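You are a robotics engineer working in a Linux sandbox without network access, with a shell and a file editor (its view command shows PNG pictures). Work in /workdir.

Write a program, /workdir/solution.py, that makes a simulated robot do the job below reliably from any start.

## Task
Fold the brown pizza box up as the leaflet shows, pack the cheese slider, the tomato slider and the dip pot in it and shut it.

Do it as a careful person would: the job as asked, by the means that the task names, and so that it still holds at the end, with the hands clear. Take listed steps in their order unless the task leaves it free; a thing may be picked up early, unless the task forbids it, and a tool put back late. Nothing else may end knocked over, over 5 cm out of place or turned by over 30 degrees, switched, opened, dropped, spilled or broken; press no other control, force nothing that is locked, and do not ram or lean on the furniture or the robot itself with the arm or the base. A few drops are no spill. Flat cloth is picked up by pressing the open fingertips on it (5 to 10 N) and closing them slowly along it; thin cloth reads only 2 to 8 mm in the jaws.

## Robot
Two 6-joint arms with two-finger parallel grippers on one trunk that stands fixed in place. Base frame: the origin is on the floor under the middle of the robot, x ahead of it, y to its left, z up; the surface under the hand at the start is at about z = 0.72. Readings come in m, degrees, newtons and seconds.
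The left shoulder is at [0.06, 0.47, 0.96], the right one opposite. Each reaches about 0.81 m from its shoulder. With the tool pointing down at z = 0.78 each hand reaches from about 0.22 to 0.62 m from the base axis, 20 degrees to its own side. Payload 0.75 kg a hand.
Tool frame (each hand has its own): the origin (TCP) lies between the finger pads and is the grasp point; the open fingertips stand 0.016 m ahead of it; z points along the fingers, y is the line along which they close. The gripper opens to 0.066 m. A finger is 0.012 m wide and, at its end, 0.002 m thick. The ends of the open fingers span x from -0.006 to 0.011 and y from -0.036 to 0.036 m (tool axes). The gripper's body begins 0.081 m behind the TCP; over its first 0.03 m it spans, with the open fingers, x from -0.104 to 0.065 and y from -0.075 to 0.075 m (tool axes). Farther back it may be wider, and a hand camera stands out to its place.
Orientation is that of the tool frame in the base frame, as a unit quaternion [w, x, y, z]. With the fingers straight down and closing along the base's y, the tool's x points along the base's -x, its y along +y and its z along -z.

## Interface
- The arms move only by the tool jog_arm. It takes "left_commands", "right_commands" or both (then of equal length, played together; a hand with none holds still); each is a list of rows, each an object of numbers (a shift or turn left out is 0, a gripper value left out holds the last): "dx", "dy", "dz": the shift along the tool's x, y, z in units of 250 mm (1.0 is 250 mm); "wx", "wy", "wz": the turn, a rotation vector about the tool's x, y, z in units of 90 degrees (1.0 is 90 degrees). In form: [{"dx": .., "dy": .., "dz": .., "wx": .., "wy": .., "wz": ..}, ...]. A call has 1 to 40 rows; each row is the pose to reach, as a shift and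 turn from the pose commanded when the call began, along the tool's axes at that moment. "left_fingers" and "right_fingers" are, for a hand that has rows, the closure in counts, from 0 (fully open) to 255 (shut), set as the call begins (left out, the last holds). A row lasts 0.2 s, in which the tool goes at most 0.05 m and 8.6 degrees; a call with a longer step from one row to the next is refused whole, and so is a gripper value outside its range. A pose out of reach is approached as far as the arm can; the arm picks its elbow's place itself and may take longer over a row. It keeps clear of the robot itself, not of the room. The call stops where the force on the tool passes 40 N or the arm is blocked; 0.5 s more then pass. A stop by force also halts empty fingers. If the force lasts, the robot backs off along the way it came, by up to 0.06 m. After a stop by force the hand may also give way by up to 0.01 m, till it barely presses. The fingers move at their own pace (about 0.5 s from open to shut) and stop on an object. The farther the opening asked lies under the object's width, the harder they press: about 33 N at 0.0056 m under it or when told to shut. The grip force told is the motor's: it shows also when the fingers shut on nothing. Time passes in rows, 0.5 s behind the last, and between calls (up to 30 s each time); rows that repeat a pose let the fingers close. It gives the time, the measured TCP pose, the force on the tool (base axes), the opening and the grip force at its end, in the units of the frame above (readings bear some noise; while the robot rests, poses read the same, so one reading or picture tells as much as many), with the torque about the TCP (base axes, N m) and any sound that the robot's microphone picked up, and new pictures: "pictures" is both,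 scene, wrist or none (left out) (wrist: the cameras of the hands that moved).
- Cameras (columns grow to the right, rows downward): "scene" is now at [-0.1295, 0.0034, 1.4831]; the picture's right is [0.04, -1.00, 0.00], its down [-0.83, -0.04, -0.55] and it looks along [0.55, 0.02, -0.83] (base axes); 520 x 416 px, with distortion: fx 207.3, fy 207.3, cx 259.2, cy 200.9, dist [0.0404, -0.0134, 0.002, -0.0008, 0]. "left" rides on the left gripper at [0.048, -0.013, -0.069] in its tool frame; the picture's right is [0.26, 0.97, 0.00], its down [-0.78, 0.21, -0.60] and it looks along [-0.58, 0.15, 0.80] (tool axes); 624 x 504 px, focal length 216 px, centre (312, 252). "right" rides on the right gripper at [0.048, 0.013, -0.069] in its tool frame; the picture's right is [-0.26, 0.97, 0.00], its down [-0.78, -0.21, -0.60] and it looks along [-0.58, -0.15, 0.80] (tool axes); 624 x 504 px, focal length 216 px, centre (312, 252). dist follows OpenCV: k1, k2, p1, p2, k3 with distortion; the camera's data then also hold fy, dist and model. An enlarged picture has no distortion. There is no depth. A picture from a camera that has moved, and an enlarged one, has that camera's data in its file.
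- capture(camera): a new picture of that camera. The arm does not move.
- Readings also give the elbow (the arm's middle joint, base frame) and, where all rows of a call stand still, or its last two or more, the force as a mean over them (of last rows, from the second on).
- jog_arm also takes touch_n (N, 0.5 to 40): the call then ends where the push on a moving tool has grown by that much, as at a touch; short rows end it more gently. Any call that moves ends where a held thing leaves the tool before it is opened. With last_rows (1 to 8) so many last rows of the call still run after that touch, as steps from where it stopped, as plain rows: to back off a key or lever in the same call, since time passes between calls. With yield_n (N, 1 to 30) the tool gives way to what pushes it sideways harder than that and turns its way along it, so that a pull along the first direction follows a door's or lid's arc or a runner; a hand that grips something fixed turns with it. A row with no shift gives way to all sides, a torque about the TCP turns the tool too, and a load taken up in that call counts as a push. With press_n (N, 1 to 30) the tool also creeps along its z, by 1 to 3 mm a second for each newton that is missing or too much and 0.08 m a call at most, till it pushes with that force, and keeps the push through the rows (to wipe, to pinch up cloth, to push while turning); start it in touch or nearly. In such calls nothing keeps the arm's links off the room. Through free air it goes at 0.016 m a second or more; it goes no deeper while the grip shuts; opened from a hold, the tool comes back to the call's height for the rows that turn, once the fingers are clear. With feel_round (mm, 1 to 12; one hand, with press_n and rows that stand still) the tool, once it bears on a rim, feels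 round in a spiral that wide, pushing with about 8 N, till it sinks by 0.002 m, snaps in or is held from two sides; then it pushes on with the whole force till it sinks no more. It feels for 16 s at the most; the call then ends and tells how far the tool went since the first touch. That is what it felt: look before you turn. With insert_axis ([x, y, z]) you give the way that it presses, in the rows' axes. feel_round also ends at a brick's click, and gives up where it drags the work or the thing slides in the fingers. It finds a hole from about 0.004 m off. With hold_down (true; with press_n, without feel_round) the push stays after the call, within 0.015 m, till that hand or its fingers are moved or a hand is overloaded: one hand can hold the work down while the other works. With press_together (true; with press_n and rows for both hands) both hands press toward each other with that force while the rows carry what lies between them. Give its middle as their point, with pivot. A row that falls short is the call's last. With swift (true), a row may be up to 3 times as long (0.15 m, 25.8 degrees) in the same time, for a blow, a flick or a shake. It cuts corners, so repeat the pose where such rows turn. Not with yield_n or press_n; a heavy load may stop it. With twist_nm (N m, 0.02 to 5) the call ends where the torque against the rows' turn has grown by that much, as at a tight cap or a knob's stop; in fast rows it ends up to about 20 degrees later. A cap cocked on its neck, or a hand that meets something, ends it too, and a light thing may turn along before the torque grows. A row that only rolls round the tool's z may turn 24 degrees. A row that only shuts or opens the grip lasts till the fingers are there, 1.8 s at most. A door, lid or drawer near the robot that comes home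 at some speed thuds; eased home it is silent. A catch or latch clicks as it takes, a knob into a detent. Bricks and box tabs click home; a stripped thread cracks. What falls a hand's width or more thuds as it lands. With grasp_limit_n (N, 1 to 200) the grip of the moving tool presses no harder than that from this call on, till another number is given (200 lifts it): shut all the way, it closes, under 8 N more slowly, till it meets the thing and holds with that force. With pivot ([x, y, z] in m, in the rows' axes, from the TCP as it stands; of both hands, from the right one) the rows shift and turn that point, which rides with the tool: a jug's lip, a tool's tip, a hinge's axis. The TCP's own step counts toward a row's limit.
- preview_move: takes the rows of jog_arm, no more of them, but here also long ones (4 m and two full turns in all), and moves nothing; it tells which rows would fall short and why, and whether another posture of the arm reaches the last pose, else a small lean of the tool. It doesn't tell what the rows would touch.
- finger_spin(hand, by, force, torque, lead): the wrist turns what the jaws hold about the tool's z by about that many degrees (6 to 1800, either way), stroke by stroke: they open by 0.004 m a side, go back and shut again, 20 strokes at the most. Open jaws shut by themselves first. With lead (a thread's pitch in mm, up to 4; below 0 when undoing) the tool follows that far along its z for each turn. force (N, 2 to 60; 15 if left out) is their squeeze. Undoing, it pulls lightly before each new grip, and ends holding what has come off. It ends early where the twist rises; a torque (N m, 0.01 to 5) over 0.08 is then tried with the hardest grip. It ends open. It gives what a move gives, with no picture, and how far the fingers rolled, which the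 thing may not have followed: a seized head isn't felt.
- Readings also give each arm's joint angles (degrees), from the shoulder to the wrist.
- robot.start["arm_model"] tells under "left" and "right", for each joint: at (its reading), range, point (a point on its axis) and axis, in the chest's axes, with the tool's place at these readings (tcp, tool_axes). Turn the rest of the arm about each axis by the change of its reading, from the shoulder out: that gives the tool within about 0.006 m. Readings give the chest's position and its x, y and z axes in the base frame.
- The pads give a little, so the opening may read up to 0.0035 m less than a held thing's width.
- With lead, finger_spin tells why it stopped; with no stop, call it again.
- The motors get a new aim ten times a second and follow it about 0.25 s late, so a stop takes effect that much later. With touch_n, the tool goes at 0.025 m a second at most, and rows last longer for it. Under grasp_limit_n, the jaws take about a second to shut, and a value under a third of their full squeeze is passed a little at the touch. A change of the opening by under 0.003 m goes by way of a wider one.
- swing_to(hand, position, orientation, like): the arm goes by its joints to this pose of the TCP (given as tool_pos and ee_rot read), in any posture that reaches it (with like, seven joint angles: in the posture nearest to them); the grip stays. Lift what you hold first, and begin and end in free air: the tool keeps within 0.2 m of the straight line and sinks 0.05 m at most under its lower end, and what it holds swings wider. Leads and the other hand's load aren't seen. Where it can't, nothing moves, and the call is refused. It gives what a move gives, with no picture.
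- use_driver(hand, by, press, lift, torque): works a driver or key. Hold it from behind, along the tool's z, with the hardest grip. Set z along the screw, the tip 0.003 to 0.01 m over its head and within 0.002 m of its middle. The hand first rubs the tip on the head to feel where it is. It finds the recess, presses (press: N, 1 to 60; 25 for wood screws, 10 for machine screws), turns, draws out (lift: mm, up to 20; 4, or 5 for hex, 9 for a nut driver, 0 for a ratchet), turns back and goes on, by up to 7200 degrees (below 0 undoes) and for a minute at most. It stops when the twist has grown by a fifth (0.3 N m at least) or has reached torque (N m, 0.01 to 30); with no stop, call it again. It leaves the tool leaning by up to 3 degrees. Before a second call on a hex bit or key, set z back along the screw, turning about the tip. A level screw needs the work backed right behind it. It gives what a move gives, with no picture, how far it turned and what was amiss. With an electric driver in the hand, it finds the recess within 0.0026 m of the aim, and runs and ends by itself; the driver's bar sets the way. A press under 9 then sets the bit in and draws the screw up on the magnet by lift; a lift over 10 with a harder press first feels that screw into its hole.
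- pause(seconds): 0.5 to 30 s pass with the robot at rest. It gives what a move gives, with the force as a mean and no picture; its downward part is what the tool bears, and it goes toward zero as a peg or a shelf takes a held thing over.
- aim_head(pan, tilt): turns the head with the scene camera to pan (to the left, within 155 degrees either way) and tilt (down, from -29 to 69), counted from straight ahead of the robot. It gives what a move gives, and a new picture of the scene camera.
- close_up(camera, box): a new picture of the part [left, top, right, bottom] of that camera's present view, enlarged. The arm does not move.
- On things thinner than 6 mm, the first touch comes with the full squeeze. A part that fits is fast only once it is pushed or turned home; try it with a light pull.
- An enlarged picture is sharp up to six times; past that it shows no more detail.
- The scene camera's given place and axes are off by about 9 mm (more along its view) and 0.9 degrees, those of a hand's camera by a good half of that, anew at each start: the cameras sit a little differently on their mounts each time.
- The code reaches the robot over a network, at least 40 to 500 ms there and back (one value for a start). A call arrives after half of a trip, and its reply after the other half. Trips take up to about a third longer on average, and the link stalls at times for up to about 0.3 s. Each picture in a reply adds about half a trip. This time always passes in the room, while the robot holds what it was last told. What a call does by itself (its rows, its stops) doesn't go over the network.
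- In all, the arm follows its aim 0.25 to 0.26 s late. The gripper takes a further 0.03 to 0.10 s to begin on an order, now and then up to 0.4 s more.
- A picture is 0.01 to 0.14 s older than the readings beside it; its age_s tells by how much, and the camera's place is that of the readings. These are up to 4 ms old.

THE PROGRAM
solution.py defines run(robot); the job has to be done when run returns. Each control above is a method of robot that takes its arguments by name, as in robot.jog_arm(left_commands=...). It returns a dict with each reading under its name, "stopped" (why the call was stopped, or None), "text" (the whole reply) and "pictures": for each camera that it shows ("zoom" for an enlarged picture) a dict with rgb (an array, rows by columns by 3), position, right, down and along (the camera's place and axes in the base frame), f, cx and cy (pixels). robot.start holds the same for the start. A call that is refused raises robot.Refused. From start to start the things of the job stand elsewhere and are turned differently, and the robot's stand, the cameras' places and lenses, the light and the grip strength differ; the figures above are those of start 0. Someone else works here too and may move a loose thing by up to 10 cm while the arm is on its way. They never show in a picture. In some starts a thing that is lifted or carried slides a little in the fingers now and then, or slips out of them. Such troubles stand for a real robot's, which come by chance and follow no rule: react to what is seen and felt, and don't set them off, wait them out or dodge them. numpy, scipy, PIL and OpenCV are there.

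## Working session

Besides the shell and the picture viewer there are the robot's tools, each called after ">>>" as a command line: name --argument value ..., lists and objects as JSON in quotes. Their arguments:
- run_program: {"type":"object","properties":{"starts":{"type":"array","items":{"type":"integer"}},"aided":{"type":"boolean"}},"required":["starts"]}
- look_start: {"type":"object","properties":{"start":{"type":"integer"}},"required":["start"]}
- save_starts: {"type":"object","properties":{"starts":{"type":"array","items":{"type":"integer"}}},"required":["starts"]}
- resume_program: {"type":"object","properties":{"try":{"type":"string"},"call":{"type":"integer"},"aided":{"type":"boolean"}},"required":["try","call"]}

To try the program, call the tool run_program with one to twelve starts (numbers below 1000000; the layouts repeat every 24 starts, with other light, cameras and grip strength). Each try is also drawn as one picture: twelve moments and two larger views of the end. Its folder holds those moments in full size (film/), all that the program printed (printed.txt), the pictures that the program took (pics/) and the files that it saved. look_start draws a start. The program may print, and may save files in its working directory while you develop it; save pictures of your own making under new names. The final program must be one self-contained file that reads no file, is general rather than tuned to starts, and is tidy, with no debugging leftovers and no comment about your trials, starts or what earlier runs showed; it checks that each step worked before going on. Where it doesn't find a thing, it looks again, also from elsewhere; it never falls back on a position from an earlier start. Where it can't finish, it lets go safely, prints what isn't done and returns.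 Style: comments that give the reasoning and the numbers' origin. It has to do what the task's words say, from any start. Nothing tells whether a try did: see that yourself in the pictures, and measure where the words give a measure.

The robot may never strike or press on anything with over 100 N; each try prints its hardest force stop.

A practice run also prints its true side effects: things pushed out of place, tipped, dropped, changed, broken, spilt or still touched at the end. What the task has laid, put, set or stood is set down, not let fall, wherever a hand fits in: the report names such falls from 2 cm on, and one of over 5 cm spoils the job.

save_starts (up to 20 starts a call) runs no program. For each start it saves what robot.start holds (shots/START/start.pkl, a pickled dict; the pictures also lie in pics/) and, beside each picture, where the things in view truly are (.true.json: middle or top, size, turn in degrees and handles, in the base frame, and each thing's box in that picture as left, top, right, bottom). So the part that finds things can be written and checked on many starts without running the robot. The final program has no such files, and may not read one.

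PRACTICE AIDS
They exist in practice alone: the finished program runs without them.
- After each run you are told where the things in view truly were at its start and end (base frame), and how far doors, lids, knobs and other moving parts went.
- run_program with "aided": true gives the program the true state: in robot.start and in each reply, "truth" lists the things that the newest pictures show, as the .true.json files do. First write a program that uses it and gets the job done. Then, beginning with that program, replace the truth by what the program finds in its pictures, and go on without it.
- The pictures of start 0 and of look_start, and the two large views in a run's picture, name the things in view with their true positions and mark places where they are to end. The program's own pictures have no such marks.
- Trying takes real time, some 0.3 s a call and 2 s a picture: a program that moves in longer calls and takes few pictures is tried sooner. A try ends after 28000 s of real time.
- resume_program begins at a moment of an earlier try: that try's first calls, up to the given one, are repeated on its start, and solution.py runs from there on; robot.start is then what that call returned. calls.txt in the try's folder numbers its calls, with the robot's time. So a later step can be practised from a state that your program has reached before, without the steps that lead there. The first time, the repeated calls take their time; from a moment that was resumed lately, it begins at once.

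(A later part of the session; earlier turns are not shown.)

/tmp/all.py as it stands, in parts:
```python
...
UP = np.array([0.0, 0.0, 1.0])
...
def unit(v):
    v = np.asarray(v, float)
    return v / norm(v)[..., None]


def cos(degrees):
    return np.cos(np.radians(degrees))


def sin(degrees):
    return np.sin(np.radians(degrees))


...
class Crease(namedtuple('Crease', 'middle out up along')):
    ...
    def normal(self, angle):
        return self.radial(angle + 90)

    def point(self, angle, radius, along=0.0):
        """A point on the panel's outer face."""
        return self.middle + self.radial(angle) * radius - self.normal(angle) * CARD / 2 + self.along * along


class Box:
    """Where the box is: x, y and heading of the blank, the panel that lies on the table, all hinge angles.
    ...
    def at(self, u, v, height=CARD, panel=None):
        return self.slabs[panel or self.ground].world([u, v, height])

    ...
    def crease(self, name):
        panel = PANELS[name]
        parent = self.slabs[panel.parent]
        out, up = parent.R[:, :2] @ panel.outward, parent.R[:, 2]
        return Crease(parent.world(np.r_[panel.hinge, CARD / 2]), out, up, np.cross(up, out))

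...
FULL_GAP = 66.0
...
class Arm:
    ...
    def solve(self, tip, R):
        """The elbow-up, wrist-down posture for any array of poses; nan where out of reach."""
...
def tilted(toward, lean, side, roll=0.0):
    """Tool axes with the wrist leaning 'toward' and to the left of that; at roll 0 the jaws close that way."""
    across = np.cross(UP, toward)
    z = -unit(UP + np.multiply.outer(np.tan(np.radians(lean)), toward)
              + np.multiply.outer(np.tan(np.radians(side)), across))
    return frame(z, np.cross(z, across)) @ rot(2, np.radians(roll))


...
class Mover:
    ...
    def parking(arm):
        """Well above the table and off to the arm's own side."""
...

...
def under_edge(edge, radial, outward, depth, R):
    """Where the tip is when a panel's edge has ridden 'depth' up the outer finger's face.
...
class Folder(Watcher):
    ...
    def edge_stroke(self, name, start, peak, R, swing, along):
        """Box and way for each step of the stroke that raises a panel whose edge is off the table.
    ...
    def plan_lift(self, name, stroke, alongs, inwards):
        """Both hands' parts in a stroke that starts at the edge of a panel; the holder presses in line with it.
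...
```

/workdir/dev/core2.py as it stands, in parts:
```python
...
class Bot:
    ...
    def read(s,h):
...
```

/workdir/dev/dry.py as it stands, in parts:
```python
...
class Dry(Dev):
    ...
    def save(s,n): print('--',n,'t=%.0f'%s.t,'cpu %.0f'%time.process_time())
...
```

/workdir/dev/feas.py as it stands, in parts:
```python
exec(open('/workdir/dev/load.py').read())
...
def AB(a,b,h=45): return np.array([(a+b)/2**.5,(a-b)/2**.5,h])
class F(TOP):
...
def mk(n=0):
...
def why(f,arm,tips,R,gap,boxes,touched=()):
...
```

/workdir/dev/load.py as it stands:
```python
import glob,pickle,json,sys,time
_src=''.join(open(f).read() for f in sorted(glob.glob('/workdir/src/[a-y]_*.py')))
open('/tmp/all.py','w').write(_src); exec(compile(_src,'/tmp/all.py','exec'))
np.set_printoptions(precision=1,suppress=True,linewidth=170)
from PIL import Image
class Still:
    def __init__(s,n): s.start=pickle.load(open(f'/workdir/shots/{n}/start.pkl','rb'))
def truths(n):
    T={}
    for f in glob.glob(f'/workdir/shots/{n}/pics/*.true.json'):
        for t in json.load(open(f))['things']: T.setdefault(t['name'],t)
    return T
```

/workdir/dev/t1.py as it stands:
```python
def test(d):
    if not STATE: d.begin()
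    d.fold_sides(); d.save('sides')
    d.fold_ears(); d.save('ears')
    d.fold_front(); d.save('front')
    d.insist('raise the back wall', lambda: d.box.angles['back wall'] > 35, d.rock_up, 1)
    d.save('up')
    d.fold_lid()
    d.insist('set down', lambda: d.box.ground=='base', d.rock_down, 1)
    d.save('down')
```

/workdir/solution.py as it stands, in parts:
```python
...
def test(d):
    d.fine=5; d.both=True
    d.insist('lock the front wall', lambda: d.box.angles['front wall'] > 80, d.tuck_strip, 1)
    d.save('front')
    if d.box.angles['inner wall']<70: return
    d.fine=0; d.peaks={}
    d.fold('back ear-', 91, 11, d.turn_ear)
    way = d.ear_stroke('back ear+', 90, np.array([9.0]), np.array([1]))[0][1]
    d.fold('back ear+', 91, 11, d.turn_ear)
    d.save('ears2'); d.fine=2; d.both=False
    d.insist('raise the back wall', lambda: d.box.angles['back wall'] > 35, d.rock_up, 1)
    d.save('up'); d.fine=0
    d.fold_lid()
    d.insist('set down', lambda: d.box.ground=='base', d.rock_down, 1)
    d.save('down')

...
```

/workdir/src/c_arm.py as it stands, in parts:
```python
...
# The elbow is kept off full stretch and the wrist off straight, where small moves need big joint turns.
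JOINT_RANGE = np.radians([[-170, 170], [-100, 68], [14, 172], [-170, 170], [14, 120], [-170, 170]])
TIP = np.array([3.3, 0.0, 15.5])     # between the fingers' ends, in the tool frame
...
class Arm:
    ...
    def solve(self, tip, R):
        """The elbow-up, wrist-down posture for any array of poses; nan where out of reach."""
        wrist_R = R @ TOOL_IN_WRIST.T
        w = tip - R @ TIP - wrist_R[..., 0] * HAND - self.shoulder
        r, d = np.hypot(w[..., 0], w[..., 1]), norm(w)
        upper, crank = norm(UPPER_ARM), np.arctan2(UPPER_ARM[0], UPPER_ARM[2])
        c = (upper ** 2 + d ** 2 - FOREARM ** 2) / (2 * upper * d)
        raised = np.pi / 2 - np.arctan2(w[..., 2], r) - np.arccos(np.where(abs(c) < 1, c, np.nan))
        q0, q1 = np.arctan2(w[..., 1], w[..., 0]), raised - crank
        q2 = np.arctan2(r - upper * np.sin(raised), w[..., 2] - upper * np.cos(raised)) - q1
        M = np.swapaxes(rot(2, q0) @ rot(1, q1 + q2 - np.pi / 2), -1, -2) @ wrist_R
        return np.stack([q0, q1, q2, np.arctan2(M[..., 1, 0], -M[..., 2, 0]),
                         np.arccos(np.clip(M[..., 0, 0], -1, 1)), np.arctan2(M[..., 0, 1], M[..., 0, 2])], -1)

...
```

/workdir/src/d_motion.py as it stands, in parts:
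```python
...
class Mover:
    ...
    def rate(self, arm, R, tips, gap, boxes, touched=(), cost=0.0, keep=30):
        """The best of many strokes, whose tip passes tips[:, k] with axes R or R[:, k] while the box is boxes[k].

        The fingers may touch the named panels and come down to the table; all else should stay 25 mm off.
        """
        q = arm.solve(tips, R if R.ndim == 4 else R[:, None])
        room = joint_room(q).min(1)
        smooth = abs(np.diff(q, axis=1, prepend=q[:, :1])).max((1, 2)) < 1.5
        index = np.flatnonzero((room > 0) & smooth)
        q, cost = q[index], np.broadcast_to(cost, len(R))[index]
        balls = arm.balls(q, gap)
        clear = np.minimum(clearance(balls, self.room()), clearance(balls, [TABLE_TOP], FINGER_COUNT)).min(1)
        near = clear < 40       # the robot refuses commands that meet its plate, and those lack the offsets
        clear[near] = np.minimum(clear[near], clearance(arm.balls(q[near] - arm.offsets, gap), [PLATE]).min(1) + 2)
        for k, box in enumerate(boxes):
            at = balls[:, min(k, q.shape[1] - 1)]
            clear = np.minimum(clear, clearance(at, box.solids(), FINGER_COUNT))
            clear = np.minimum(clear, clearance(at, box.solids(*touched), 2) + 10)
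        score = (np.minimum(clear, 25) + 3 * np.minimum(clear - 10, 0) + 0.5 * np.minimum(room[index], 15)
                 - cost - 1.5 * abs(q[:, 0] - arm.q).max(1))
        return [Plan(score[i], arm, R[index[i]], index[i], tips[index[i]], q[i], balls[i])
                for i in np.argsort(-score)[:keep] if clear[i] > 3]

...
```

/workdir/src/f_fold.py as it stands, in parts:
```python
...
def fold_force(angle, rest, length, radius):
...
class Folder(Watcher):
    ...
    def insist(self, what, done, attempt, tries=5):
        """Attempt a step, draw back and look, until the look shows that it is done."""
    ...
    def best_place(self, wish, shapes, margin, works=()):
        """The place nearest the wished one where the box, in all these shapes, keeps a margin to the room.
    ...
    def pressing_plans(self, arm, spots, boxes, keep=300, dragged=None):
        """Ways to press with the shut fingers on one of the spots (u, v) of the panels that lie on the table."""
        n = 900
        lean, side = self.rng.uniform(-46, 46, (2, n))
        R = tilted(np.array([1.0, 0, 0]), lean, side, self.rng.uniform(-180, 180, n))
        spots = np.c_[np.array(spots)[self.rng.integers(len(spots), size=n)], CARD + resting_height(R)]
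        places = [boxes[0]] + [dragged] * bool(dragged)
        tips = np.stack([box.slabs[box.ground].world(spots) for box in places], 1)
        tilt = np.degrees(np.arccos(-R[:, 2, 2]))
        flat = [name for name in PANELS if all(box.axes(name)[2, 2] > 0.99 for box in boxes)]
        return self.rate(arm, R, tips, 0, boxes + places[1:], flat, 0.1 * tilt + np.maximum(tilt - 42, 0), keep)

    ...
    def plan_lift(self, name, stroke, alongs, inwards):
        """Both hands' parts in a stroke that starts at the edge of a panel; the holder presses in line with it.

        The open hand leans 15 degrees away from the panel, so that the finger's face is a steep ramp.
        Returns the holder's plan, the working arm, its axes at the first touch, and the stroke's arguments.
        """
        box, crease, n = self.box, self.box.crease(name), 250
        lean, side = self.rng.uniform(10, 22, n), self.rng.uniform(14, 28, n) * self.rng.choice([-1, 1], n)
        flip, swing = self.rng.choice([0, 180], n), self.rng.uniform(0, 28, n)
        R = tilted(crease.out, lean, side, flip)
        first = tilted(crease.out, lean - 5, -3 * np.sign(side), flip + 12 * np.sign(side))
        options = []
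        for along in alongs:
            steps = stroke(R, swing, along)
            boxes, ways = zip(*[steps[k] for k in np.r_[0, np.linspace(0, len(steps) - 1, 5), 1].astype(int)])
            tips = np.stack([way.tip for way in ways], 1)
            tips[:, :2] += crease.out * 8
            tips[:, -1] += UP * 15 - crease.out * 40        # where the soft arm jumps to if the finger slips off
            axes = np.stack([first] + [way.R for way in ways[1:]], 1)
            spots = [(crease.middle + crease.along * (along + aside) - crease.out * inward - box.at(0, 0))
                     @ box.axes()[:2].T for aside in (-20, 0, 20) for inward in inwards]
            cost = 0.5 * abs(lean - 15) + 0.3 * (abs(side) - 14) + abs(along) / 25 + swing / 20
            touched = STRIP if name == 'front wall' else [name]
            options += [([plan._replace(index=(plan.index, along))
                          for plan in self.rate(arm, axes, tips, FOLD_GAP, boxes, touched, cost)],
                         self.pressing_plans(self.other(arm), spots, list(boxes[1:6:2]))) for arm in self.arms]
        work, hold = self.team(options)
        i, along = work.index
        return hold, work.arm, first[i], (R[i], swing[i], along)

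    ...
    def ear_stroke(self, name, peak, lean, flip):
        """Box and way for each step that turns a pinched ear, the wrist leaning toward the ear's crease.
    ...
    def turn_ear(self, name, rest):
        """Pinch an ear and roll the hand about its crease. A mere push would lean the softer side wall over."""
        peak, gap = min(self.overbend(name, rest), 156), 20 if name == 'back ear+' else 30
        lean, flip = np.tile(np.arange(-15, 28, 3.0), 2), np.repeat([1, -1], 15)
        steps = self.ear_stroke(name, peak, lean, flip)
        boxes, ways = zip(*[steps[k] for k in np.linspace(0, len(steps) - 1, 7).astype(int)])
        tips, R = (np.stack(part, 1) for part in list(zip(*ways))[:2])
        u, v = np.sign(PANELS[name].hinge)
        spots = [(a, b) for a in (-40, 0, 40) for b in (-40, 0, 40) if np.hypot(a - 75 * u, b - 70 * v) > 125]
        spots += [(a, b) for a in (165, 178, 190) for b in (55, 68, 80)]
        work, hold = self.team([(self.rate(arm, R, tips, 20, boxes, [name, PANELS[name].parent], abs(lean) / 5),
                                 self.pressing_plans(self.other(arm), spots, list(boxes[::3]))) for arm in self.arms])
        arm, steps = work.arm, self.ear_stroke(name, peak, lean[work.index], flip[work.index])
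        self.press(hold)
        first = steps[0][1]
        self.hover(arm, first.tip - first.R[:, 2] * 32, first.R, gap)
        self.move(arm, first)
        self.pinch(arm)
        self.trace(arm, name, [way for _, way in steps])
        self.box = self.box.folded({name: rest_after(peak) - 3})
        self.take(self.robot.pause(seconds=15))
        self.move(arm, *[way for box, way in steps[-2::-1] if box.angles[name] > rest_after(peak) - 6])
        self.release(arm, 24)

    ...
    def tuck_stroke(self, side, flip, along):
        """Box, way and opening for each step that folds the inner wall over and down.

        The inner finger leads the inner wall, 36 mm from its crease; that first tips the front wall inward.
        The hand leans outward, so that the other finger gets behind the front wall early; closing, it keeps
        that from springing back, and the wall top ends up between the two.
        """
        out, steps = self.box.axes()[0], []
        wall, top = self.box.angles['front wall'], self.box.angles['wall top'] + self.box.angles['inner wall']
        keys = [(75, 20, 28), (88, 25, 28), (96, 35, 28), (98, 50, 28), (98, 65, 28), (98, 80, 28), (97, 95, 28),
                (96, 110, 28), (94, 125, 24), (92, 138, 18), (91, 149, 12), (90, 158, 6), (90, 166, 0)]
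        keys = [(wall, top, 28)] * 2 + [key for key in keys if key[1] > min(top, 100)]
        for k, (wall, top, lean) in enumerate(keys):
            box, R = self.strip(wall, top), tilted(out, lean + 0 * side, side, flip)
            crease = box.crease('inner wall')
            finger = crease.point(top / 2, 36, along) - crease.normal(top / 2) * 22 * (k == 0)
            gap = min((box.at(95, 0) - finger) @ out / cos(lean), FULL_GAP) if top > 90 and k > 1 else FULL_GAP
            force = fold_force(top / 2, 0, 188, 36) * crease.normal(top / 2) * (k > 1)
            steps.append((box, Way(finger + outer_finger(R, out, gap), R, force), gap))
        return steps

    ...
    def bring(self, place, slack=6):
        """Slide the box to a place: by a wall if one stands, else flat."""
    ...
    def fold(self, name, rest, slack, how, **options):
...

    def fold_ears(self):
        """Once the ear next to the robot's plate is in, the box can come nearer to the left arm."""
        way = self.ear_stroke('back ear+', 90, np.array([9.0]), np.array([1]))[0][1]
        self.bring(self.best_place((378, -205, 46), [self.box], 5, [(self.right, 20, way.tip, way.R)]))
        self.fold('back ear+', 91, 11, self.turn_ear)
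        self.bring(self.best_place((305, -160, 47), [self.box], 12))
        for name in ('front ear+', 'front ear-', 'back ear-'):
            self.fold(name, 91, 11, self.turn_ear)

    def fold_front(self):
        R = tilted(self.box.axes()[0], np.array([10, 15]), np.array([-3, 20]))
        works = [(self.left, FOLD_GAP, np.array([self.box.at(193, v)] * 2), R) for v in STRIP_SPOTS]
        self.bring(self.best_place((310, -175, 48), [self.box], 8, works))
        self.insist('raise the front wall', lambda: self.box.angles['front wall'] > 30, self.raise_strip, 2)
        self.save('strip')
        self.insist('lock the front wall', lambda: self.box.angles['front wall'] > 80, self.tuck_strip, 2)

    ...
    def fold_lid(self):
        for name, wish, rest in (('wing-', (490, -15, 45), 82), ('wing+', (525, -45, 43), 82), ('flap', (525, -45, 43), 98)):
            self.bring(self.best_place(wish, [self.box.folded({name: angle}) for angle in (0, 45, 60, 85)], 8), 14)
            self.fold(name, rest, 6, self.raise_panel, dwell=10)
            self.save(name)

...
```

```bash
cd /workdir; cat > /tmp/a.py <<'E'
exec(open('/workdir/dev/feas.py').read())
f=mk(1)
ang={'side+':89,'side-':89,'front ear+':90,'front ear-':90,'back ear+':86,'back ear-':86,'front wall':90,'wall top':90,'inner wall':90,'back wall':50,'wing+':84,'wing-':84}
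for pl in (AB(340,400,43),AB(365,385,45),AB(340,370,45),AB(340,340,58),AB(350,420,30),AB(300,380,45)):
  f.box=Box(pl,'lid',angles=ang); cr=f.box.crease('flap'); print(pl)
  for along in(-60,0,60):
    o=[]
    for lean,side in((0,0),(5,0),(10,0),(15,0),(25,0),(30,0),(35,0)):
        R=tilted(cr.out,np.array(lean*1.),np.array(side*1.),0.)
        tip=under_edge(cr.point(0,47,along),cr.out,cr.out,0,R); q=np.degrees(f.right.solve(tip,R)); o.append(f'{lean}: q3 {q[3]:.0f} q4 {q[4]:.0f}')
    print('  ',along,tip.round(),'q2 %.0f'%q[2],' | '.join(o))
E
python3 /tmp/a.py
```

```text
[523.3 -42.4  43. ]
   -60 [ 226. -238.  731.] q2 -202 0: q3 0 q4 23 | 5: q3 -4 q4 16 | 10: q3 -16 q4 9 | 15: q3 -81 q4 4 | 25: q3 -155 q4 18 | 30: q3 -159 q4 27 | 35: q3 -160 q4 37
   0 [ 267. -281.  731.] q2 -200 0: q3 0 q4 22 | 5: q3 -0 q4 15 | 10: q3 -0 q4 7 | 15: q3 -180 q4 1 | 25: q3 -180 q4 19 | 30: q3 -180 q4 29 | 35: q3 -180 q4 40
   60 [ 308. -325.  731.] q2 -202 0: q3 0 q4 23 | 5: q3 4 q4 16 | 10: q3 16 q4 9 | 15: q3 81 q4 4 | 25: q3 156 q4 18 | 30: q3 159 q4 27 | 35: q3 160 q4 37
[530.3 -14.1  45. ]
   -60 [ 240. -219.  731.] q2 154 0: q3 0 q4 26 | 5: q3 -3 q4 19 | 10: q3 -10 q4 11 | 15: q3 -42 q4 5 | 25: q3 -156 q4 15 | 30: q3 -161 q4 24 | 35: q3 -163 q4 33
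   0 [ 283. -262.  731.] q2 155 0: q3 0 q4 25 | 5: q3 0 q4 18 | 10: q3 1 q4 10 | 15: q3 10 q4 2 | 25: q3 177 q4 15 | 30: q3 178 q4 24 | 35: q3 178 q4 35
   60 [ 325. -304.  731.] q2 153 0: q3 0 q4 26 | 5: q3 3 q4 19 | 10: q3 12 q4 12 | 15: q3 44 q4 6 | 25: q3 150 q4 14 | 30: q3 156 q4 23 | 35: q3 158 q4 33
[502.  -21.2  45. ]
   -60 [ 212. -227.  731.] q2 -203 0: q3 0 q4 23 | 5: q3 -5 q4 16 | 10: q3 -17 q4 9 | 15: q3 -77 q4 4 | 25: q3 -152 q4 18 | 30: q3 -156 q4 27 | 35: q3 -157 q4 37
   0 [ 254. -269.  731.] q2 -200 0: q3 0 q4 22 | 5: q3 -1 q4 15 | 10: q3 -3 q4 7 | 15: q3 -152 q4 1 | 25: q3 -177 q4 19 | 30: q3 -177 q4 29 | 35: q3 -177 q4 40
   60 [ 297. -311.  731.] q2 -202 0: q3 0 q4 23 | 5: q3 4 q4 15 | 10: q3 15 q4 8 | 15: q3 87 q4 3 | 25: q3 159 q4 18 | 30: q3 162 q4 28 | 35: q3 163 q4 38
[480.8   0.   58. ]
   -60 [ 244. -265.  731.] q2 -200 0: q3 0 q4 21 | 5: q3 3 q4 14 | 10: q3 15 q4 7 | 15: q3 113 q4 3 | 25: q3 163 q4 20 | 30: q3 165 q4 29 | 35: q3 165 q4 40
   0 [ 295. -297.  731.] q2 155 0: q3 0 q4 23 | 5: q3 7 q4 17 | 10: q3 23 q4 10 | 15: q3 69 q4 7 | 25: q3 136 q4 18 | 30: q3 142 q4 26 | 35: q3 144 q4 35
   60 [ 346. -329.  731.] q2 147 0: q3 0 q4 27 | 5: q3 8 q4 21 | 10: q3 22 q4 15 | 15: q3 48 q4 12 | 25: q3 105 q4 17 | 30: q3 117 q4 23 | 35: q3 123 q4 31
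[544.5 -49.5  30. ]
   -60 [ 211. -173.  731.] q2 143 0: q3 0 q4 29 | 5: q3 -7 q4 23 | 10: q3 -20 q4 18 | 15: q3 -41 q4 14 | 25: q3 -94 q4 17 | 30: q3 -108 q4 23 | 35: q3 -116 q4 29
   0 [ 241. -225.  731.] q2 151 0: q3 0 q4 25 | 5: q3 -7 q4 19 | 10: q3 -21 q4 13 | 15: q3 -55 q4 9 | 25: q3 -124 q4 16 | 30: q3 -134 q4 24 | 35: q3 -138 q4 32
   60 [ 271. -277.  731.] q2 -203 0: q3 0 q4 23 | 5: q3 -4 q4 16 | 10: q3 -17 q4 9 | 15: q3 -79 q4 4 | 25: q3 -153 q4 18 | 30: q3 -157 q4 27 | 35: q3 -158 q4 37
[480.8 -56.6  45. ]
   -60 [ 191. -262.  731.] q2 -195 0: q3 0 q4 18 | 5: q3 -7 q4 11 | 10: q3 -41 q4 4 | 15: q3 -137 q4 7 | 25: q3 -158 q4 24 | 30: q3 -159 q4 34 | 35: q3 -159 q4 45
   0 [ 233. -304.  731.] q2 -193 0: q3 0 q4 17 | 5: q3 0 q4 9 | 10: q3 3 q4 2 | 15: q3 179 q4 7 | 25: q3 179 q4 26 | 30: q3 179 q4 37 | 35: q3 179 q4 50
   60 [ 275. -347.  731.] q2 -196 0: q3 0 q4 18 | 5: q3 7 q4 11 | 10: q3 41 q4 4 | 15: q3 134 q4 7 | 25: q3 156 q4 24 | 30: q3 158 q4 34 | 35: q3 157 q4 44
```

```bash
cd /workdir; python3 - <<'E'
s=open('src/c_arm.py').read()
s=s.replace("q2 = np.arctan2(r - upper * np.sin(raised), w[..., 2] - upper * np.cos(raised)) - q1","q2 = np.arctan2(r - upper * np.sin(raised), w[..., 2] - upper * np.cos(raised)) % (2 * np.pi) - q1")
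s=s.replace("[-170, 170], [14, 120]","[-170, 170], [12, 120]")
open('src/c_arm.py','w').write(s)
s=open('src/f_fold.py').read()
s=s.replace("first = tilted(crease.out, lean - 5, -3 * np.sign(side), flip + 12 * np.sign(side))","first = tilted(crease.out, self.rng.uniform(3, lean - 4), -3 * np.sign(side), flip + 12 * np.sign(side))")
s=s.replace("""        lean, side = self.rng.uniform(-46, 46, (2, n))
        R = tilted(np.array([1.0, 0, 0]), lean, side, self.rng.uniform(-180, 180, n))
""","""        home = unit((arm.shoulder - boxes[0].at(*spots[0])) * [1, 1, 0])
        R = tilted(home, self.rng.uniform(-30, 52, n), self.rng.uniform(-42, 42, n), self.rng.uniform(-180, 180, n))
""")
a=s.index("    def fold_ears("); b=s.index("    def fold_front(")
s=s[:a]+'''    def fold_ears(self):
        """For the last ear, the box has to leave the robot's plate and go to the end of the left arm's reach."""
        self.bring(self.best_place((305, -160, 47), [self.box], 12), 12)
        for name in ('front ear+', 'front ear-', 'back ear-'):
            self.fold(name, 91, 11, self.turn_ear)
        way = self.ear_stroke('back ear+', 90, np.array([9.0]), np.array([1]))[0][1]
        self.bring(self.best_place((378, -205, 46), [self.box], 5, [(self.right, 20, way.tip, way.R)]))
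        self.fold('back ear+', 91, 11, self.turn_ear)

'''+s[b:]
s=s.replace("spots += [(a, b) for a in (165, 178, 190) for b in (55, 68, 80)]","spots += [(a, b) for a in (125, 140, 165, 178, 190) for b in (68, 80)]")
open('src/f_fold.py','w').write(s)
E
cat > dev/t2.py <<'E'
def test(d):
    d.fine=5; d.both=True
    d.insist('lock the front wall', lambda: d.box.angles['front wall'] > 80, d.tuck_strip, 1)
    d.save('front')
    if d.box.angles['inner wall']<70: return
    d.fine=0; d.peaks={}
    d.fold('back ear-', 91, 11, d.turn_ear)
    d.fold('back ear+', 91, 11, d.turn_ear)
    d.save('ears2'); d.fine=2; d.both=False
    d.insist('raise the back wall', lambda: d.box.angles['back wall'] > 35, d.rock_up, 1)
    d.save('up'); d.fine=0
    d.fold_lid()
    d.insist('set down', lambda: d.box.ground=='base', d.rock_down, 1)
    d.save('down')
E
python3 dev/mk.py dev/t1.py; python3 dev/dry.py 1 20| grep -v '^team [7-9]'
```

```text
== layout 1
-- cal t=55 cpu 1
hold 17 right
-- sides t=170 cpu 7
hold 31 right
hold 31 right
-- ears t=343 cpu 9
hold 28 right
team 68 apart 29: l 11 at [194 82] z [-36 -24] | r 29 at [-19 62] z [9 22]
-- strip t=399 cpu 11
team 65 apart 41: l 8 at [194 15] z [-0 -47] | r 27 at [-40 -40] z [4 19]
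   CLOSE room 5 arms 144 ['left'] hover tuck_strip
   CLOSE room 5 arms 161 ['left'] hover tuck_strip
-- front t=440 cpu 11
hold 29 right
-- up t=470 cpu 12
team 66 apart 52: r 13 at [-280 -124] z [24 22] | l 23 at [-260 63] z [-39 -40]
-- wing- t=511 cpu 15
hold 28 right
team 69 apart 35: l 11 at [-216 124] z [-25 -26] | r 28 at [-236 -48] z [21 13]
-- wing+ t=571 cpu 18
team none
miss fold the flap there is no room for both hands
Failed to fold the flap (there is no room for both hands), looking again.
team none
miss fold the flap there is no room for both hands
Failed to fold the flap (there is no room for both hands), looking again.
team none
miss fold the flap there is no room for both hands
Failed to fold the flap (there is no room for both hands), looking again.
team none
miss fold the flap there is no room for both hands
Failed to fold the flap (there is no room for both hands), looking again.
team none
miss fold the flap there is no room for both hands
Failed to fold the flap (there is no room for both hands), looking again.
GIVEUP could not fold the flap
== layout 20
-- cal t=64 cpu 26
hold 32 right
-- sides t=183 cpu 32
hold 31 right
team 69 apart 27: r 21 at [132 106] z [-37 -21] | l 21 at [190 80] z [-59 -21]
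hold 31 right
-- ears t=358 cpu 34
hold 31 right
-- strip t=411 cpu 36
-- front t=452 cpu 36
hold 29 right
-- up t=483 cpu 37
-- wing- t=524 cpu 40
hold 28 right
team 68 apart 34: l 8 at [-216 125] z [-27 -30] | r 30 at [-216 -28] z [9 24]
-- wing+ t=585 cpu 43
team none
miss fold the flap there is no room for both hands
Failed to fold the flap (there is no room for both hands), looking again.
team none
miss fold the flap there is no room for both hands
Failed to fold the flap (there is no room for both hands), looking again.
team none
miss fold the flap there is no room for both hands
Failed to fold the flap (there is no room for both hands), looking again.
team none
miss fold the flap there is no room for both hands
Failed to fold the flap (there is no room for both hands), looking again.
team none
miss fold the flap there is no room for both hands
Failed to fold the flap (there is no room for both hands), looking again.
GIVEUP could not fold the flap
```

```bash
cd /workdir; cat > /tmp/a.py <<'E'
exec(open('/workdir/dev/feas.py').read())
f=mk(1)
f.box=Box((525,-45,43),'lid',angles={'side+':89,'side-':89,'front ear+':90,'front ear-':90,'back ear+':86,'back ear-':86,'front wall':90,'wall top':90,'inner wall':90,'back wall':50,'wing+':84,'wing-':84})
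for a in f.arms: a.q=a.solve(f.parking(a),tilted(np.array([0,1.,0]),0.,0.,0.))
o=f.pair
def pair(a,b):
    r=o(a,b); print(len(a),len(b),a and (a[0].arm.name,round(a[0].score)),b and round(b[0].score),r[0]); return r
f.pair=pair
for peak in (168,):
  try: f.plan_lift('flap', lambda *how: f.edge_stroke('flap', 0, peak, *how), (-60,0,60),(100, 120, 140, 155))
  except Miss as e: print(e)
cr=f.box.crease('flap')
for side in(-15,15):
  for flip in (0,180):
    R=tilted(cr.out,np.array(15.),np.array(side*1.),flip*1.)
    first=tilted(cr.out,np.array(4.),-3*np.sign(side),flip+12*np.sign(side))
    st=f.edge_stroke('flap',0,168,R,0,0); st=st[:1]+st[::9]+st[-1:]
    for arm in f.arms[1:]: print(arm.name,side,flip,why(f,arm,[w.tip for b,w in st],[first]+[R]*(len(st)-1),40,[b for b,w in st],['flap']))
E
python3 /tmp/a.py
```

```text
0 300 [] 31 -inf
0 17 [] 8 -inf
0 300 [] 31 -inf
0 3 [] 6 -inf
0 300 [] 31 -inf
2 0 ('right', 17) [] -inf
there is no room for both hands
right -15 0 q[20, 11, 17, -115] plate#30:5 | q[21, -84, 17, 7] plate#30:-33 | q[17, -61, 20, -19] plate#30:-7 | q[18, -49, 23, -33] plate#30:17 | q[24, -50, 22, -32] plate#30:26 | q[25, -52, 21, -31] lid#2:26
right -15 180 q[21, 11, 17, 63] lid#2:27 | q[21, -85, 17, -174] plate#20:3 | q[16, -61, 19, 160] plate#20:18 | q[17, -49, 22, 146] plate#20:43 | q[23, -50, 22, 147] lid#3:34 | q[25, -52, 21, 148] lid#3:27
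right 15 0 q[21, -11, 17, -66] plate#19:12 | q[21, 81, 18, 175] plate#30:20 | q[16, 59, 20, -161] plate#19:39 | q[18, 48, 23, -147] lid#2:53 | q[24, 49, 23, -148] lid#2:34 | q[25, 51, 22, -150] lid#2:27
right 15 180 q[20, -10, 17, 112] plate#20:22 | q[22, 80, 18, -6] lid#2:31 | q[17, 59, 21, 18] plate#20:52 | q[18, 48, 24, 32] lid#3:52 | q[24, 49, 23, 31] lid#3:33 | q[26, 51, 22, 30] lid#3:26
```

```bash
cd /workdir; sed -i 's/\.max((1, 2)) < 1\.5/.max((1, 2)) < 2.2/' src/d_motion.py; python3 - <<'E'
s=open('/workdir/src/f_fold.py').read()
s=s.replace("(('wing-', (490, -15, 45), 82), ('wing+', (525, -45, 43), 82), ('flap', (525, -45, 43), 98))","(('wing-', (495, -10, 45), 82), ('flap', (495, -10, 45), 98), ('wing+', (525, -40, 43), 82))")
open('/workdir/src/f_fold.py','w').write(s)
E
python3 dev/mk.py dev/t1.py; python3 dev/dry.py 1 20| grep -A30 -e '-- front' | grep -v '^team [8-9]' | head -40
```

```text
-- front t=440 cpu 11
hold 29 right
-- up t=470 cpu 11
team 66 apart 52: r 13 at [-280 -124] z [24 22] | l 23 at [-260 63] z [-39 -40]
-- wing- t=511 cpu 14
team 48 apart 32: r 20 at [-356 -32] z [25 24] | l -2 at [-220 -12] z [-18 -69]
-- flap t=554 cpu 16
hold 28 right
team 71 apart 36: l 13 at [-216 124] z [-26 -23] | r 28 at [-236 -28] z [10 27]
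-- wing+ t=615 cpu 19
down [525. -40.  43.] [477.5 -72.2  43.8] [ 382.6 -136.6   45.3] [36, 36, 32, 22, 11, 15, 17, 12]
hold 25 right
-- down t=637 cpu 20
== layout 20
-- cal t=64 cpu 20
hold 32 right
team 75 apart 32: l 15 at [35 141] z [-24 -30] | r 29 at [15 -24] z [3 16]
-- sides t=183 cpu 26
hold 31 right
team 69 apart 27: r 21 at [132 106] z [-37 -21] | l 21 at [190 80] z [-59 -21]
hold 31 right
team 78 apart 78: r 25 at [-129 105] z [14 -12] | l 23 at [125 68] z [-27 -51]
-- ears t=358 cpu 28
hold 31 right
team 76 apart 32: l 20 at [194 82] z [-25 -27] | r 25 at [-39 62] z [-19 49]
-- strip t=411 cpu 29
team 74 apart 27: l 18 at [194 15] z [0 -37] | r 28 at [-40 -40] z [5 8]
-- front t=452 cpu 30
hold 29 right
-- up t=483 cpu 31
-- wing- t=524 cpu 33
team 46 apart 35: r 19 at [-356 -32] z [24 26] | l -4 at [-220 -12] z [-14 -73]
-- flap t=564 cpu 35
hold 28 right
team 68 apart 36: l 8 at [-216 125] z [-27 -35] | r 30 at [-216 -28] z [3 31]
-- wing+ t=621 cpu 39
down [525. -40.  43.] [477.8 -71.9  43.7] [ 383.5 -135.7   45.1] [43, 47, 37, 30, 11, 11, 17, 13]
hold 26 right
-- down t=642 cpu 39
```

```bash
cd /workdir; python3 - <<'E'
s=open('dev/t2.py').read()
s=s.replace("    d.fold('back ear+', 91, 11, d.turn_ear)\n","""    way = d.ear_stroke('back ear+', 90, np.array([9.0]), np.array([1]))[0][1]
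    d.bring(d.best_place((340, -170, 46), [d.box], 5, [(d.right, 30, way.tip, way.R)]))
    d.fold('back ear+', 91, 11, d.turn_ear)
""")
open('dev/t2.py','w').write(s)
s=open('src/f_fold.py').read()
s=s.replace("        spots += [(a, b) for a in (125, 140, 165, 178, 190) for b in (68, 80)]\n","        spots += [(a, b) for a in (125, 140, 165, 178, 190) for b in (68, 80) if self.box.angles['front wall'] < 5]\n")
open('src/f_fold.py','w').write(s)
E
python3 dev/mk.py dev/t2.py runs/034_start1/state_strip.pkl; N=300 python3 dev/crash.py | grep -v ' tip '
```

```text
resume call 235
Failed to fold the back ear+ (there is no room for both hands), looking again.
Failed to fold the back ear+ (there is no room for both hands), looking again.
Failed to fold the back ear+ (there is no room for both hands), looking again.
Failed to fold the back ear+ (there is no room for both hands), looking again.
Failed to fold the back ear+ (there is no room for both hands), looking again.
235 team 72 apart 34: l 11 at [190 15] z [-0 -47] | r 30 at [-60 -20] z [3 -5]
259 STATE front t=37
259 team 75 apart 61: r 31 at [-97 -75] z [0 5] | l 14 at [40 40] z [-6 -27]
271 hold 31 right
279 team none
279 miss fold the back ear+ there is no room for both hands
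279 team none
279 miss fold the back ear+ there is no room for both hands
279 team none
279 miss fold the back ear+ there is no room for both hands
279 team none
279 miss fold the back ear+ there is no room for both hands
279 team none
279 miss fold the back ear+ there is no room for both hands
279 Traceback (most recent call last):
  File "/workdir/solution.py", line 1513, in run
    try: test(d)
         ~~~~^^^
  File "/workdir/solution.py", line 1526, in test
    d.fold('back ear+', 91, 11, d.turn_ear)
    ~~~~~~^^^^^^^^^^^^^^^^^^^^^^^^^^^^^^^^^
  File "/workdir/solution.py", line 1337, in fold
    self.insist(f'fold the {name}', lambda: self.box.angles[name] > rest - slack,
    ~~~~~~~~~~~^^^^^^^^^^^^^^^^^^^^^^^^^^^^^^^^^^^^^^^^^^^^^^^^^^^^^^^^^^^^^^^^^^
                lambda: how(name, rest, **options))
                ^^^^^^^^^^^^^^^^^^^^^^^^^^^^^^^^^^^
  File "/workdir/solution.py", line 944, in insist
    raise GiveUp(f'could not {what}')
GiveUp: could not fold the back ear+

279 END t=99
```

```bash
cd /workdir; sed -i 's/for a in (-40, 0, 40) for b in (-40, 0, 40) if np.hypot/for a in (-40, 0, 40, 55) for b in (-40, 0, 40) if np.hypot/' src/f_fold.py; sed -i 's/(340, -170, 46)/(345, -135, 50)/' dev/t2.py;  python3 dev/mk.py dev/t2.py runs/034_start1/state_strip.pkl; N=300 python3 dev/crash.py | grep -v ' tip '
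```

```text
resume call 235
235 team 72 apart 34: l 11 at [190 15] z [-0 -47] | r 30 at [-60 -20] z [3 -5]
259 STATE front t=37
259 team 72 apart 58: r 31 at [-97 -75] z [0 5] | l 11 at [55 40] z [-0 -40]
272 hold 31 right
280 team -11 apart 21: r -16 at [-97 67] z [33 -19] | l -15 at [55 40] z [-8 -23]
293 STATE ears2 t=149
293 hold 27 right
309 STATE up t=193
309 team 67 apart 63: r 12 at [-216 -124] z [27 17] | l 25 at [-216 63] z [-6 -57]
324 STATE wing- t=243
324 team 30 apart 51: r 20 at [-356 -32] z [22 24] | l -20 at [-165 -12] z [2 -66]
339 STATE flap t=296
339 hold 28 right
346 team 71 apart 43: l 11 at [-216 125] z [-30 -30] | r 30 at [-236 -48] z [14 5]
361 STATE wing+ t=357
361 down [525. -40.  43.] [477.7 -71.7  43.7] [ 383.  -135.1   45.2] [36, 36, 31, 22, 11, 13, 17, 12]
361 hold 27 right
369 STATE down t=376
369 END t=376
```

>>> resume_program --try "034_start1" --call 235 --aided true

```text
start 1: the program ran to its end; ended at 619 s after 27 calls; force stops 0; side effects: slider box inner is still touched; picture: runs/035_start1/film.png
truly, at the start (base frame, m): brown pizza box middle [0.288, -0.219, 0.721], turned 149.0 degrees; cheese slider middle [0.539, 0.097, 0.745], turned 143.0 degrees; brown pizza box inside top [0.287, -0.221, 0.723], turned 149.0 degrees; tomato slider middle [0.487, 0.027, 0.745], turned -177.0 degrees; dip pot middle [0.592, 0.168, 0.738], turned 143.0 degrees; brown pizza box front wall middle [0.35, -0.118, 0.721], turned to -0.0 degrees (shut 90.0, open 0.0); brown pizza box left front ear middle [0.455, -0.184, 0.721], turned to -0.0 degrees (shut 90.0, open 0.0); brown pizza box left side middle [0.394, -0.284, 0.721], turned to 0.0 degrees (shut 90.0, open 0.0); brown pizza box wall top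 middle [0.366, -0.091, 0.721], turned to -0.0 degrees (shut 90.0, open 0.0); brown pizza box inner wall middle [0.382, -0.065, 0.721], turned to -0.0 degrees (shut 90.0, open 0.0); brown pizza box right front ear middle [0.243, -0.055, 0.721], turned to -0.0 degrees (shut 90.0, open 0.0); order tray middle [0.539, 0.097, 0.724], turned 143.0 degrees; brown pizza box back wall middle [0.226, -0.321, 0.721], turned to -0.0 degrees (shut 90.0, open 0.0); brown pizza box right side middle [0.182, -0.155, 0.721], turned to 0.0 degrees (shut 90.0, open 0.0); brown pizza box left back ear middle [0.333, -0.384, 0.721], turned to 0.0 degrees (shut 90.0, open 0.0); pizza box leaflet middle [0.407, -0.51, 0.853], turned -131.0 degrees
truly, at the end (base frame, m): brown pizza box middle [0.316, -0.183, 0.721], turned 137.0 degrees; cheese slider middle [0.552, 0.106, 0.745], turned 146.0 degrees; brown pizza box inside top [0.315, -0.185, 0.723], turned 137.0 degrees; tomato slider middle [0.502, 0.034, 0.745], turned -174.0 degrees; dip pot middle [0.601, 0.179, 0.738], turned 146.0 degrees; brown pizza box inner wall middle [0.367, -0.128, 0.799], turned to 13.9 degrees (shut 90.0, open 0.0); brown pizza box wall top middle [0.382, -0.112, 0.779], turned to 43.0 degrees (shut 90.0, open 0.0); brown pizza box front wall middle [0.381, -0.113, 0.749], turned to 81.8 degrees (shut 90.0, open 0.0); brown pizza box right front ear middle [0.325, -0.07, 0.752], turned to 88.1 degrees (shut 90.0, open 0.0); brown pizza box left back ear middle [0.304, -0.301, 0.752], turned to 76.8 degrees (shut 90.0, open 0.0); brown pizza box back wall middle [0.235, -0.271, 0.722], turned to 0.0 degrees (shut 90.0, open 0.0); brown pizza box left front ear middle [0.428, -0.166, 0.752], turned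 to 88.2 degrees (shut 90.0, open 0.0); brown pizza box right back ear middle [0.199, -0.204, 0.752], turned to 77.8 degrees (shut 90.0, open 0.0); brown pizza box left side middle [0.389, -0.251, 0.749], turned to 83.4 degrees (shut 90.0, open 0.0); brown pizza box right side middle [0.243, -0.115, 0.749], turned to 82.7 degrees (shut 90.0, open 0.0); brown pizza box lid middle [0.158, -0.354, 0.722], turned to -0.0 degrees (shut 90.0, open 0.0)
truly, parts that move: brown pizza box front wall turns from 90 (shut) to 0 (open) degrees: -0 at the start, -0.5 to 98.9 on the way, 81.8 at the end; brown pizza box left front ear turns from 90 (shut) to 0 (open) degrees: -0 at the start, -0.4 to 147.4 on the way, 88.2 at the end; brown pizza box left side turns from 90 (shut) to 0 (open) degrees: 0 at the start, 0 to 86.7 on the way, 83.4 at the end; brown pizza box wall top turns from 90 (shut) to 0 (open) degrees: -0 at the start, -0.6 to 65.1 on the way, 43 at the end; brown pizza box inner wall turns from 90 (shut) to 0 (open) degrees: -0 at the start, -0 to 25.7 on the way, 13.9 at the end; brown pizza box right front ear turns from 90 (shut) to 0 (open) degrees: -0 at the start, -2.6 to 146.5 on the way, 88.1 at the end; brown pizza box back wall turns from 90 (shut) to 0 (open) degrees: -0 at the start, -0.9 to 0.2 on the way, 0 at the end; brown pizza box right side turns from 90 (shut) to 0 (open) degrees: 0 at the start, 0 to 89.1 on the way, 82.7 at the end
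```

```bash
cd /workdir; cat $(ls -d runs/*|tail -1)/log.txt | cut -c1-210
```

```text
235 team 72 apart 34: l 11 at [190 15] z [-0 -47] | r 30 at [-60 -20] z [3 -5]
241   FW=59 WT=9 IW=6 S+=75 S-=70 l tip [169 16 70] err [-0 1 0] ff [0 0 0] F [0 -0 -3] gap 66.0 grip 0.1
242   FW=83 WT=10 IW=6 S+=75 S-=70 l tip [124 18 83] err [-9 3 1] ff [-1 0 -0] F [1 -1 -3] gap 65.8 grip 0.1
243   FW=93 WT=14 IW=9 S+=75 S-=71 l tip [102 18 82] err [-6 3 1] ff [-2 0 -1] F [3 6 2] gap 65.8 grip 0.1
244   FW=96 WT=23 IW=15 S+=75 S-=71 l tip [88 17 75] err [-2 2 0] ff [-2 -0 -2] F [5 7 3] gap 65.8 grip 0.0
245   FW=97 WT=34 IW=17 S+=75 S-=70 l tip [79 16 67] err [-0 1 1] ff [-1 0 -2] F [5 7 4] gap 65.8 grip 0.0
246   FW=98 WT=41 IW=18 S+=75 S-=71 l tip [74 16 61] err [-0 1 4] ff [-1 -0 -3] F [4 8 6] gap 66.0 grip 0.0
247   FW=99 WT=44 IW=19 S+=75 S-=72 l tip [72 13 58] err [0 -2 10] ff [-0 -0 -3] F [3 6 9] gap 66.0 grip 0.1
248   FW=99 WT=46 IW=22 S+=74 S-=74 l tip [68 10 56] err [-1 -5 15] ff [1 0 -4] F [4 10 13] gap 58.5 grip 1.4
249   FW=98 WT=48 IW=24 S+=74 S-=75 l tip [67 7 54] err [-4 -8 21] ff [2 0 -4] F [1 9 15] gap 55.6 grip 3.7
250   FW=98 WT=49 IW=25 S+=75 S-=75 l tip [65 6 56] err [-8 -9 28] ff [3 -0 -4] F [1 10 17] gap 47.6 grip 3.4
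251   FW=98 WT=49 IW=26 S+=75 S-=76 l tip [68 4 59] err [-9 -11 33] ff [4 -0 -3] F [-1 5 14] gap 39.8 grip 4.2
252   FW=98 WT=50 IW=25 S+=76 S-=76 l tip [69 3 61] err [-10 -12 36] ff [5 -0 -3] F [0 11 20] gap 32.8 grip 3.2
253   FW=98 WT=52 IW=25 S+=76 S-=76 l tip [69 1 62] err [-13 -14 39] ff [5 0 -2] F [-1 8 19] gap 26.5 grip 2.7
254   FW=97 WT=54 IW=24 S+=77 S-=77 l tip [68 1 64] err [-16 -14 41] ff [6 -0 -1] F [-3 7 20] gap 21.3 grip 3.0
255   FW=82 WT=64 IW=23 S+=76 S-=77 l tip [74 1 66] err [-14 -14 38] ff [0 0 0] F [-4 -6 10] gap 0.0 grip 24.0
256   FW=91 WT=64 IW=21 S+=81 S-=81 l tip [65 4 64] err [-23 -11 36] ff [-4 0 0] F [0 -4 8] gap 0.0 grip 23.7
257   FW=92 WT=65 IW=21 S+=82 S-=82 l tip [65 4 63] err [-23 -11 35] ff [0 0 0] F [-2 -1 11] gap 0.0 grip 23.6
262    T look [ 317.4 -177.2   47.5]  BE+=78 BE-=77 FE+=88 FE-=88 FW=82 IW=14 S+=83 S-=83 WT=43
262 STATE front t=616
262 END t=616
```

```bash
cd /workdir; python3 - <<'E'
s=open('src/f_fold.py').read()
a=s.index("        keys = [(75, 20, 28)"); b=s.index("        keys = [(wall, top, 28)] * 2")
s=s[:a]+'''        keys = [(75, 20, 28), (88, 25, 28), (95, 38, 28), (96, 55, 28), (91, 66, 28), (85, 74, 28), (83, 86, 28),
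                (83, 100, 28), (84, 113, 28), (86, 126, 24), (88, 138, 18), (89, 149, 12), (90, 158, 6), (90, 166, 0)]
'''+s[b:]
s=s.replace("""            force = fold_force(top / 2, 0, 188, 36) * crease.normal(top / 2) * (k > 1)
""","""            way = crease.normal(top / 2) if not 60 < top < 105 else unit(0.25 * out - UP)
            force = 1.3 * fold_force(top / 2, 0, 188, 36) * way * (k > 1)
""")
s=s.replace("gap = min((box.at(95, 0) - finger) @ out / cos(lean), FULL_GAP)","gap = min((box.at(97, 0) - finger) @ out / cos(lean), FULL_GAP)")
open('src/f_fold.py','w').write(s)
E
python3 dev/mk.py dev/t2.py runs/034_start1/state_strip.pkl; N=3 python3 dev/crash.py
```

```text
resume call 235
370 STATE down t=377
370 END t=377
```

>>> resume_program --try "034_start1" --call 235 --aided true

```text
start 1: the program ran to its end; ended at 620 s after 28 calls; force stops 0; side effects: slider box inner is still touched; slider box right side is still touched; picture: runs/036_start1/film.png
truly, at the start (base frame, m): brown pizza box middle [0.288, -0.219, 0.721], turned 149.0 degrees; cheese slider middle [0.539, 0.097, 0.745], turned 143.0 degrees; brown pizza box inside top [0.287, -0.221, 0.723], turned 149.0 degrees; tomato slider middle [0.487, 0.027, 0.745], turned -177.0 degrees; dip pot middle [0.592, 0.168, 0.738], turned 143.0 degrees; brown pizza box front wall middle [0.35, -0.118, 0.721], turned to -0.0 degrees (shut 90.0, open 0.0); brown pizza box left front ear middle [0.455, -0.184, 0.721], turned to -0.0 degrees (shut 90.0, open 0.0); brown pizza box left side middle [0.394, -0.284, 0.721], turned to 0.0 degrees (shut 90.0, open 0.0); brown pizza box wall top middle [0.366, -0.091, 0.721], turned to -0.0 degrees (shut 90.0, open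 0.0); brown pizza box inner wall middle [0.382, -0.065, 0.721], turned to -0.0 degrees (shut 90.0, open 0.0); brown pizza box right front ear middle [0.243, -0.055, 0.721], turned to -0.0 degrees (shut 90.0, open 0.0); order tray middle [0.539, 0.097, 0.724], turned 143.0 degrees; brown pizza box back wall middle [0.226, -0.321, 0.721], turned to -0.0 degrees (shut 90.0, open 0.0); brown pizza box right side middle [0.182, -0.155, 0.721], turned to 0.0 degrees (shut 90.0, open 0.0); brown pizza box left back ear middle [0.333, -0.384, 0.721], turned to 0.0 degrees (shut 90.0, open 0.0); pizza box leaflet middle [0.407, -0.51, 0.853], turned -131.0 degrees
truly, at the end (base frame, m): brown pizza box middle [0.317, -0.183, 0.721], turned 137.0 degrees; cheese slider middle [0.552, 0.106, 0.745], turned 146.0 degrees; brown pizza box inside top [0.315, -0.184, 0.723], turned 137.0 degrees; tomato slider middle [0.502, 0.034, 0.745], turned -174.0 degrees; dip pot middle [0.601, 0.179, 0.738], turned 146.0 degrees; brown pizza box inner wall middle [0.367, -0.129, 0.803], turned to 7.1 degrees (shut 90.0, open 0.0); brown pizza box wall top middle [0.38, -0.115, 0.779], turned to 37.1 degrees (shut 90.0, open 0.0); brown pizza box front wall middle [0.38, -0.115, 0.749], turned to 86.2 degrees (shut 90.0, open 0.0); brown pizza box right front ear middle [0.319, -0.067, 0.757], turned to 93.0 degrees (shut 90.0, open 0.0); brown pizza box left back ear middle [0.309, -0.306, 0.757], turned to 76.8 degrees (shut 90.0, open 0.0); brown pizza box back wall middle [0.235, -0.27, 0.722], turned to 0.2 degrees (shut 90.0, open 0.0); brown pizza box left front ear middle [0.432, -0.172, 0.757], turned to 93.3 degrees (shut 90.0, open 0.0); brown pizza box right back ear middle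 [0.195, -0.199, 0.757], turned to 77.8 degrees (shut 90.0, open 0.0); brown pizza box left side middle [0.394, -0.255, 0.748], turned to 71.2 degrees (shut 90.0, open 0.0); brown pizza box right side middle [0.24, -0.112, 0.748], turned to 71.9 degrees (shut 90.0, open 0.0); brown pizza box lid middle [0.158, -0.354, 0.722], turned to -0.2 degrees (shut 90.0, open 0.0)
truly, parts that move: brown pizza box front wall turns from 90 (shut) to 0 (open) degrees: -0 at the start, -0 to 103.3 on the way, 86.2 at the end; brown pizza box left front ear turns from 90 (shut) to 0 (open) degrees: -0 at the start, -0 to 146.7 on the way, 93.3 at the end; brown pizza box left side turns from 90 (shut) to 0 (open) degrees: 0 at the start, 0 to 72.4 on the way, 71.2 at the end; brown pizza box wall top turns from 90 (shut) to 0 (open) degrees: -0 at the start, -0 to 58.7 on the way, 37.1 at the end; brown pizza box inner wall turns from 90 (shut) to 0 (open) degrees: -0 at the start, -0 to 17.1 on the way, 7.1 at the end; brown pizza box right front ear turns from 90 (shut) to 0 (open) degrees: -0 at the start, -0 to 149.2 on the way, 93 at the end; brown pizza box back wall turns from 90 (shut) to 0 (open) degrees: -0 at the start, -0 to 0.2 on the way, 0.2 at the end; brown pizza box right side turns from 90 (shut) to 0 (open) degrees: 0 at the start, 0 to 75.1 on the way, 71.9 at the end
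```

```bash
cd /workdir; cat $(ls -d runs/*|tail -1)/log.txt | cut -c1-210
```

```text
235 team 72 apart 35: l 11 at [190 15] z [-0 -47] | r 30 at [-60 -20] z [3 -5]
241   FW=59 WT=9 IW=6 S+=75 S-=70 l tip [168 15 71] err [-1 0 1] ff [0 0 0] F [1 -3 -3] gap 66.0 grip 0.0
242   FW=86 WT=10 IW=6 S+=75 S-=70 l tip [120 20 81] err [-14 5 -1] ff [-2 0 -0] F [2 -1 -3] gap 65.8 grip 0.0
243   FW=94 WT=15 IW=10 S+=75 S-=71 l tip [100 20 80] err [-9 5 -1] ff [-2 0 -1] F [3 6 2] gap 65.8 grip 0.1
244   FW=97 WT=25 IW=16 S+=75 S-=70 l tip [85 19 72] err [-5 4 -2] ff [-2 0 -2] F [5 7 4] gap 65.8 grip 0.0
245   FW=98 WT=37 IW=17 S+=74 S-=69 l tip [77 19 64] err [-3 4 -1] ff [-2 0 -3] F [5 7 4] gap 65.8 grip 0.0
246   FW=97 WT=37 IW=15 S+=74 S-=70 l tip [86 15 63] err [3 0 1] ff [1 0 -4] F [0 2 6] gap 66.0 grip 0.2
247   FW=96 WT=34 IW=14 S+=75 S-=70 l tip [98 13 59] err [9 -2 -1] ff [1 -0 -4] F [-0 -6 3] gap 66.0 grip 0.0
248   FW=96 WT=35 IW=13 S+=75 S-=71 l tip [97 12 58] err [9 -3 3] ff [1 -0 -5] F [1 5 8] gap 66.0 grip 0.0
249   FW=99 WT=40 IW=12 S+=74 S-=71 l tip [91 10 55] err [14 -5 5] ff [1 0 -5] F [5 8 11] gap 45.2 grip 0.6
250   FW=102 WT=47 IW=12 S+=74 S-=69 l tip [87 9 52] err [10 -6 12] ff [2 0 -5] F [6 11 15] gap 45.2 grip 1.0
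251   FW=103 WT=53 IW=12 S+=72 S-=71 l tip [84 6 52] err [6 -9 19] ff [3 -0 -5] F [4 8 17] gap 43.4 grip 1.7
252   FW=103 WT=56 IW=10 S+=71 S-=72 l tip [82 5 55] err [3 -10 26] ff [5 -0 -5] F [4 15 25] gap 38.2 grip 2.8
253   FW=103 WT=57 IW=9 S+=71 S-=72 l tip [80 4 57] err [-2 -11 32] ff [6 -0 -4] F [3 17 24] gap 32.8 grip 2.6
254   FW=103 WT=57 IW=9 S+=71 S-=72 l tip [79 3 59] err [-4 -12 36] ff [7 0 -3] F [0 12 22] gap 28.3 grip 1.8
255   FW=102 WT=58 IW=10 S+=71 S-=71 l tip [77 2 61] err [-8 -13 39] ff [7 0 -2] F [-1 11 22] gap 23.9 grip 2.5
256   FW=93 WT=59 IW=10 S+=71 S-=71 l tip [78 2 64] err [-10 -13 36] ff [0 0 0] F [-4 -6 10] gap 0.0 grip 26.0
257   FW=98 WT=52 IW=8 S+=72 S-=72 l tip [73 2 64] err [-15 -13 36] ff [-4 0 0] F [4 1 12] gap 0.0 grip 25.7
258   FW=98 WT=52 IW=8 S+=72 S-=72 l tip [73 2 64] err [-15 -13 36] ff [0 0 0] F [-2 1 15] gap 0.0 grip 25.9
263    T look [ 318.2 -176.8   47.2]  BE+=78 BE-=77 FE+=93 FE-=93 FW=86 IW=7 S+=72 S-=71 WT=37
263 STATE front t=618
263 END t=618
```

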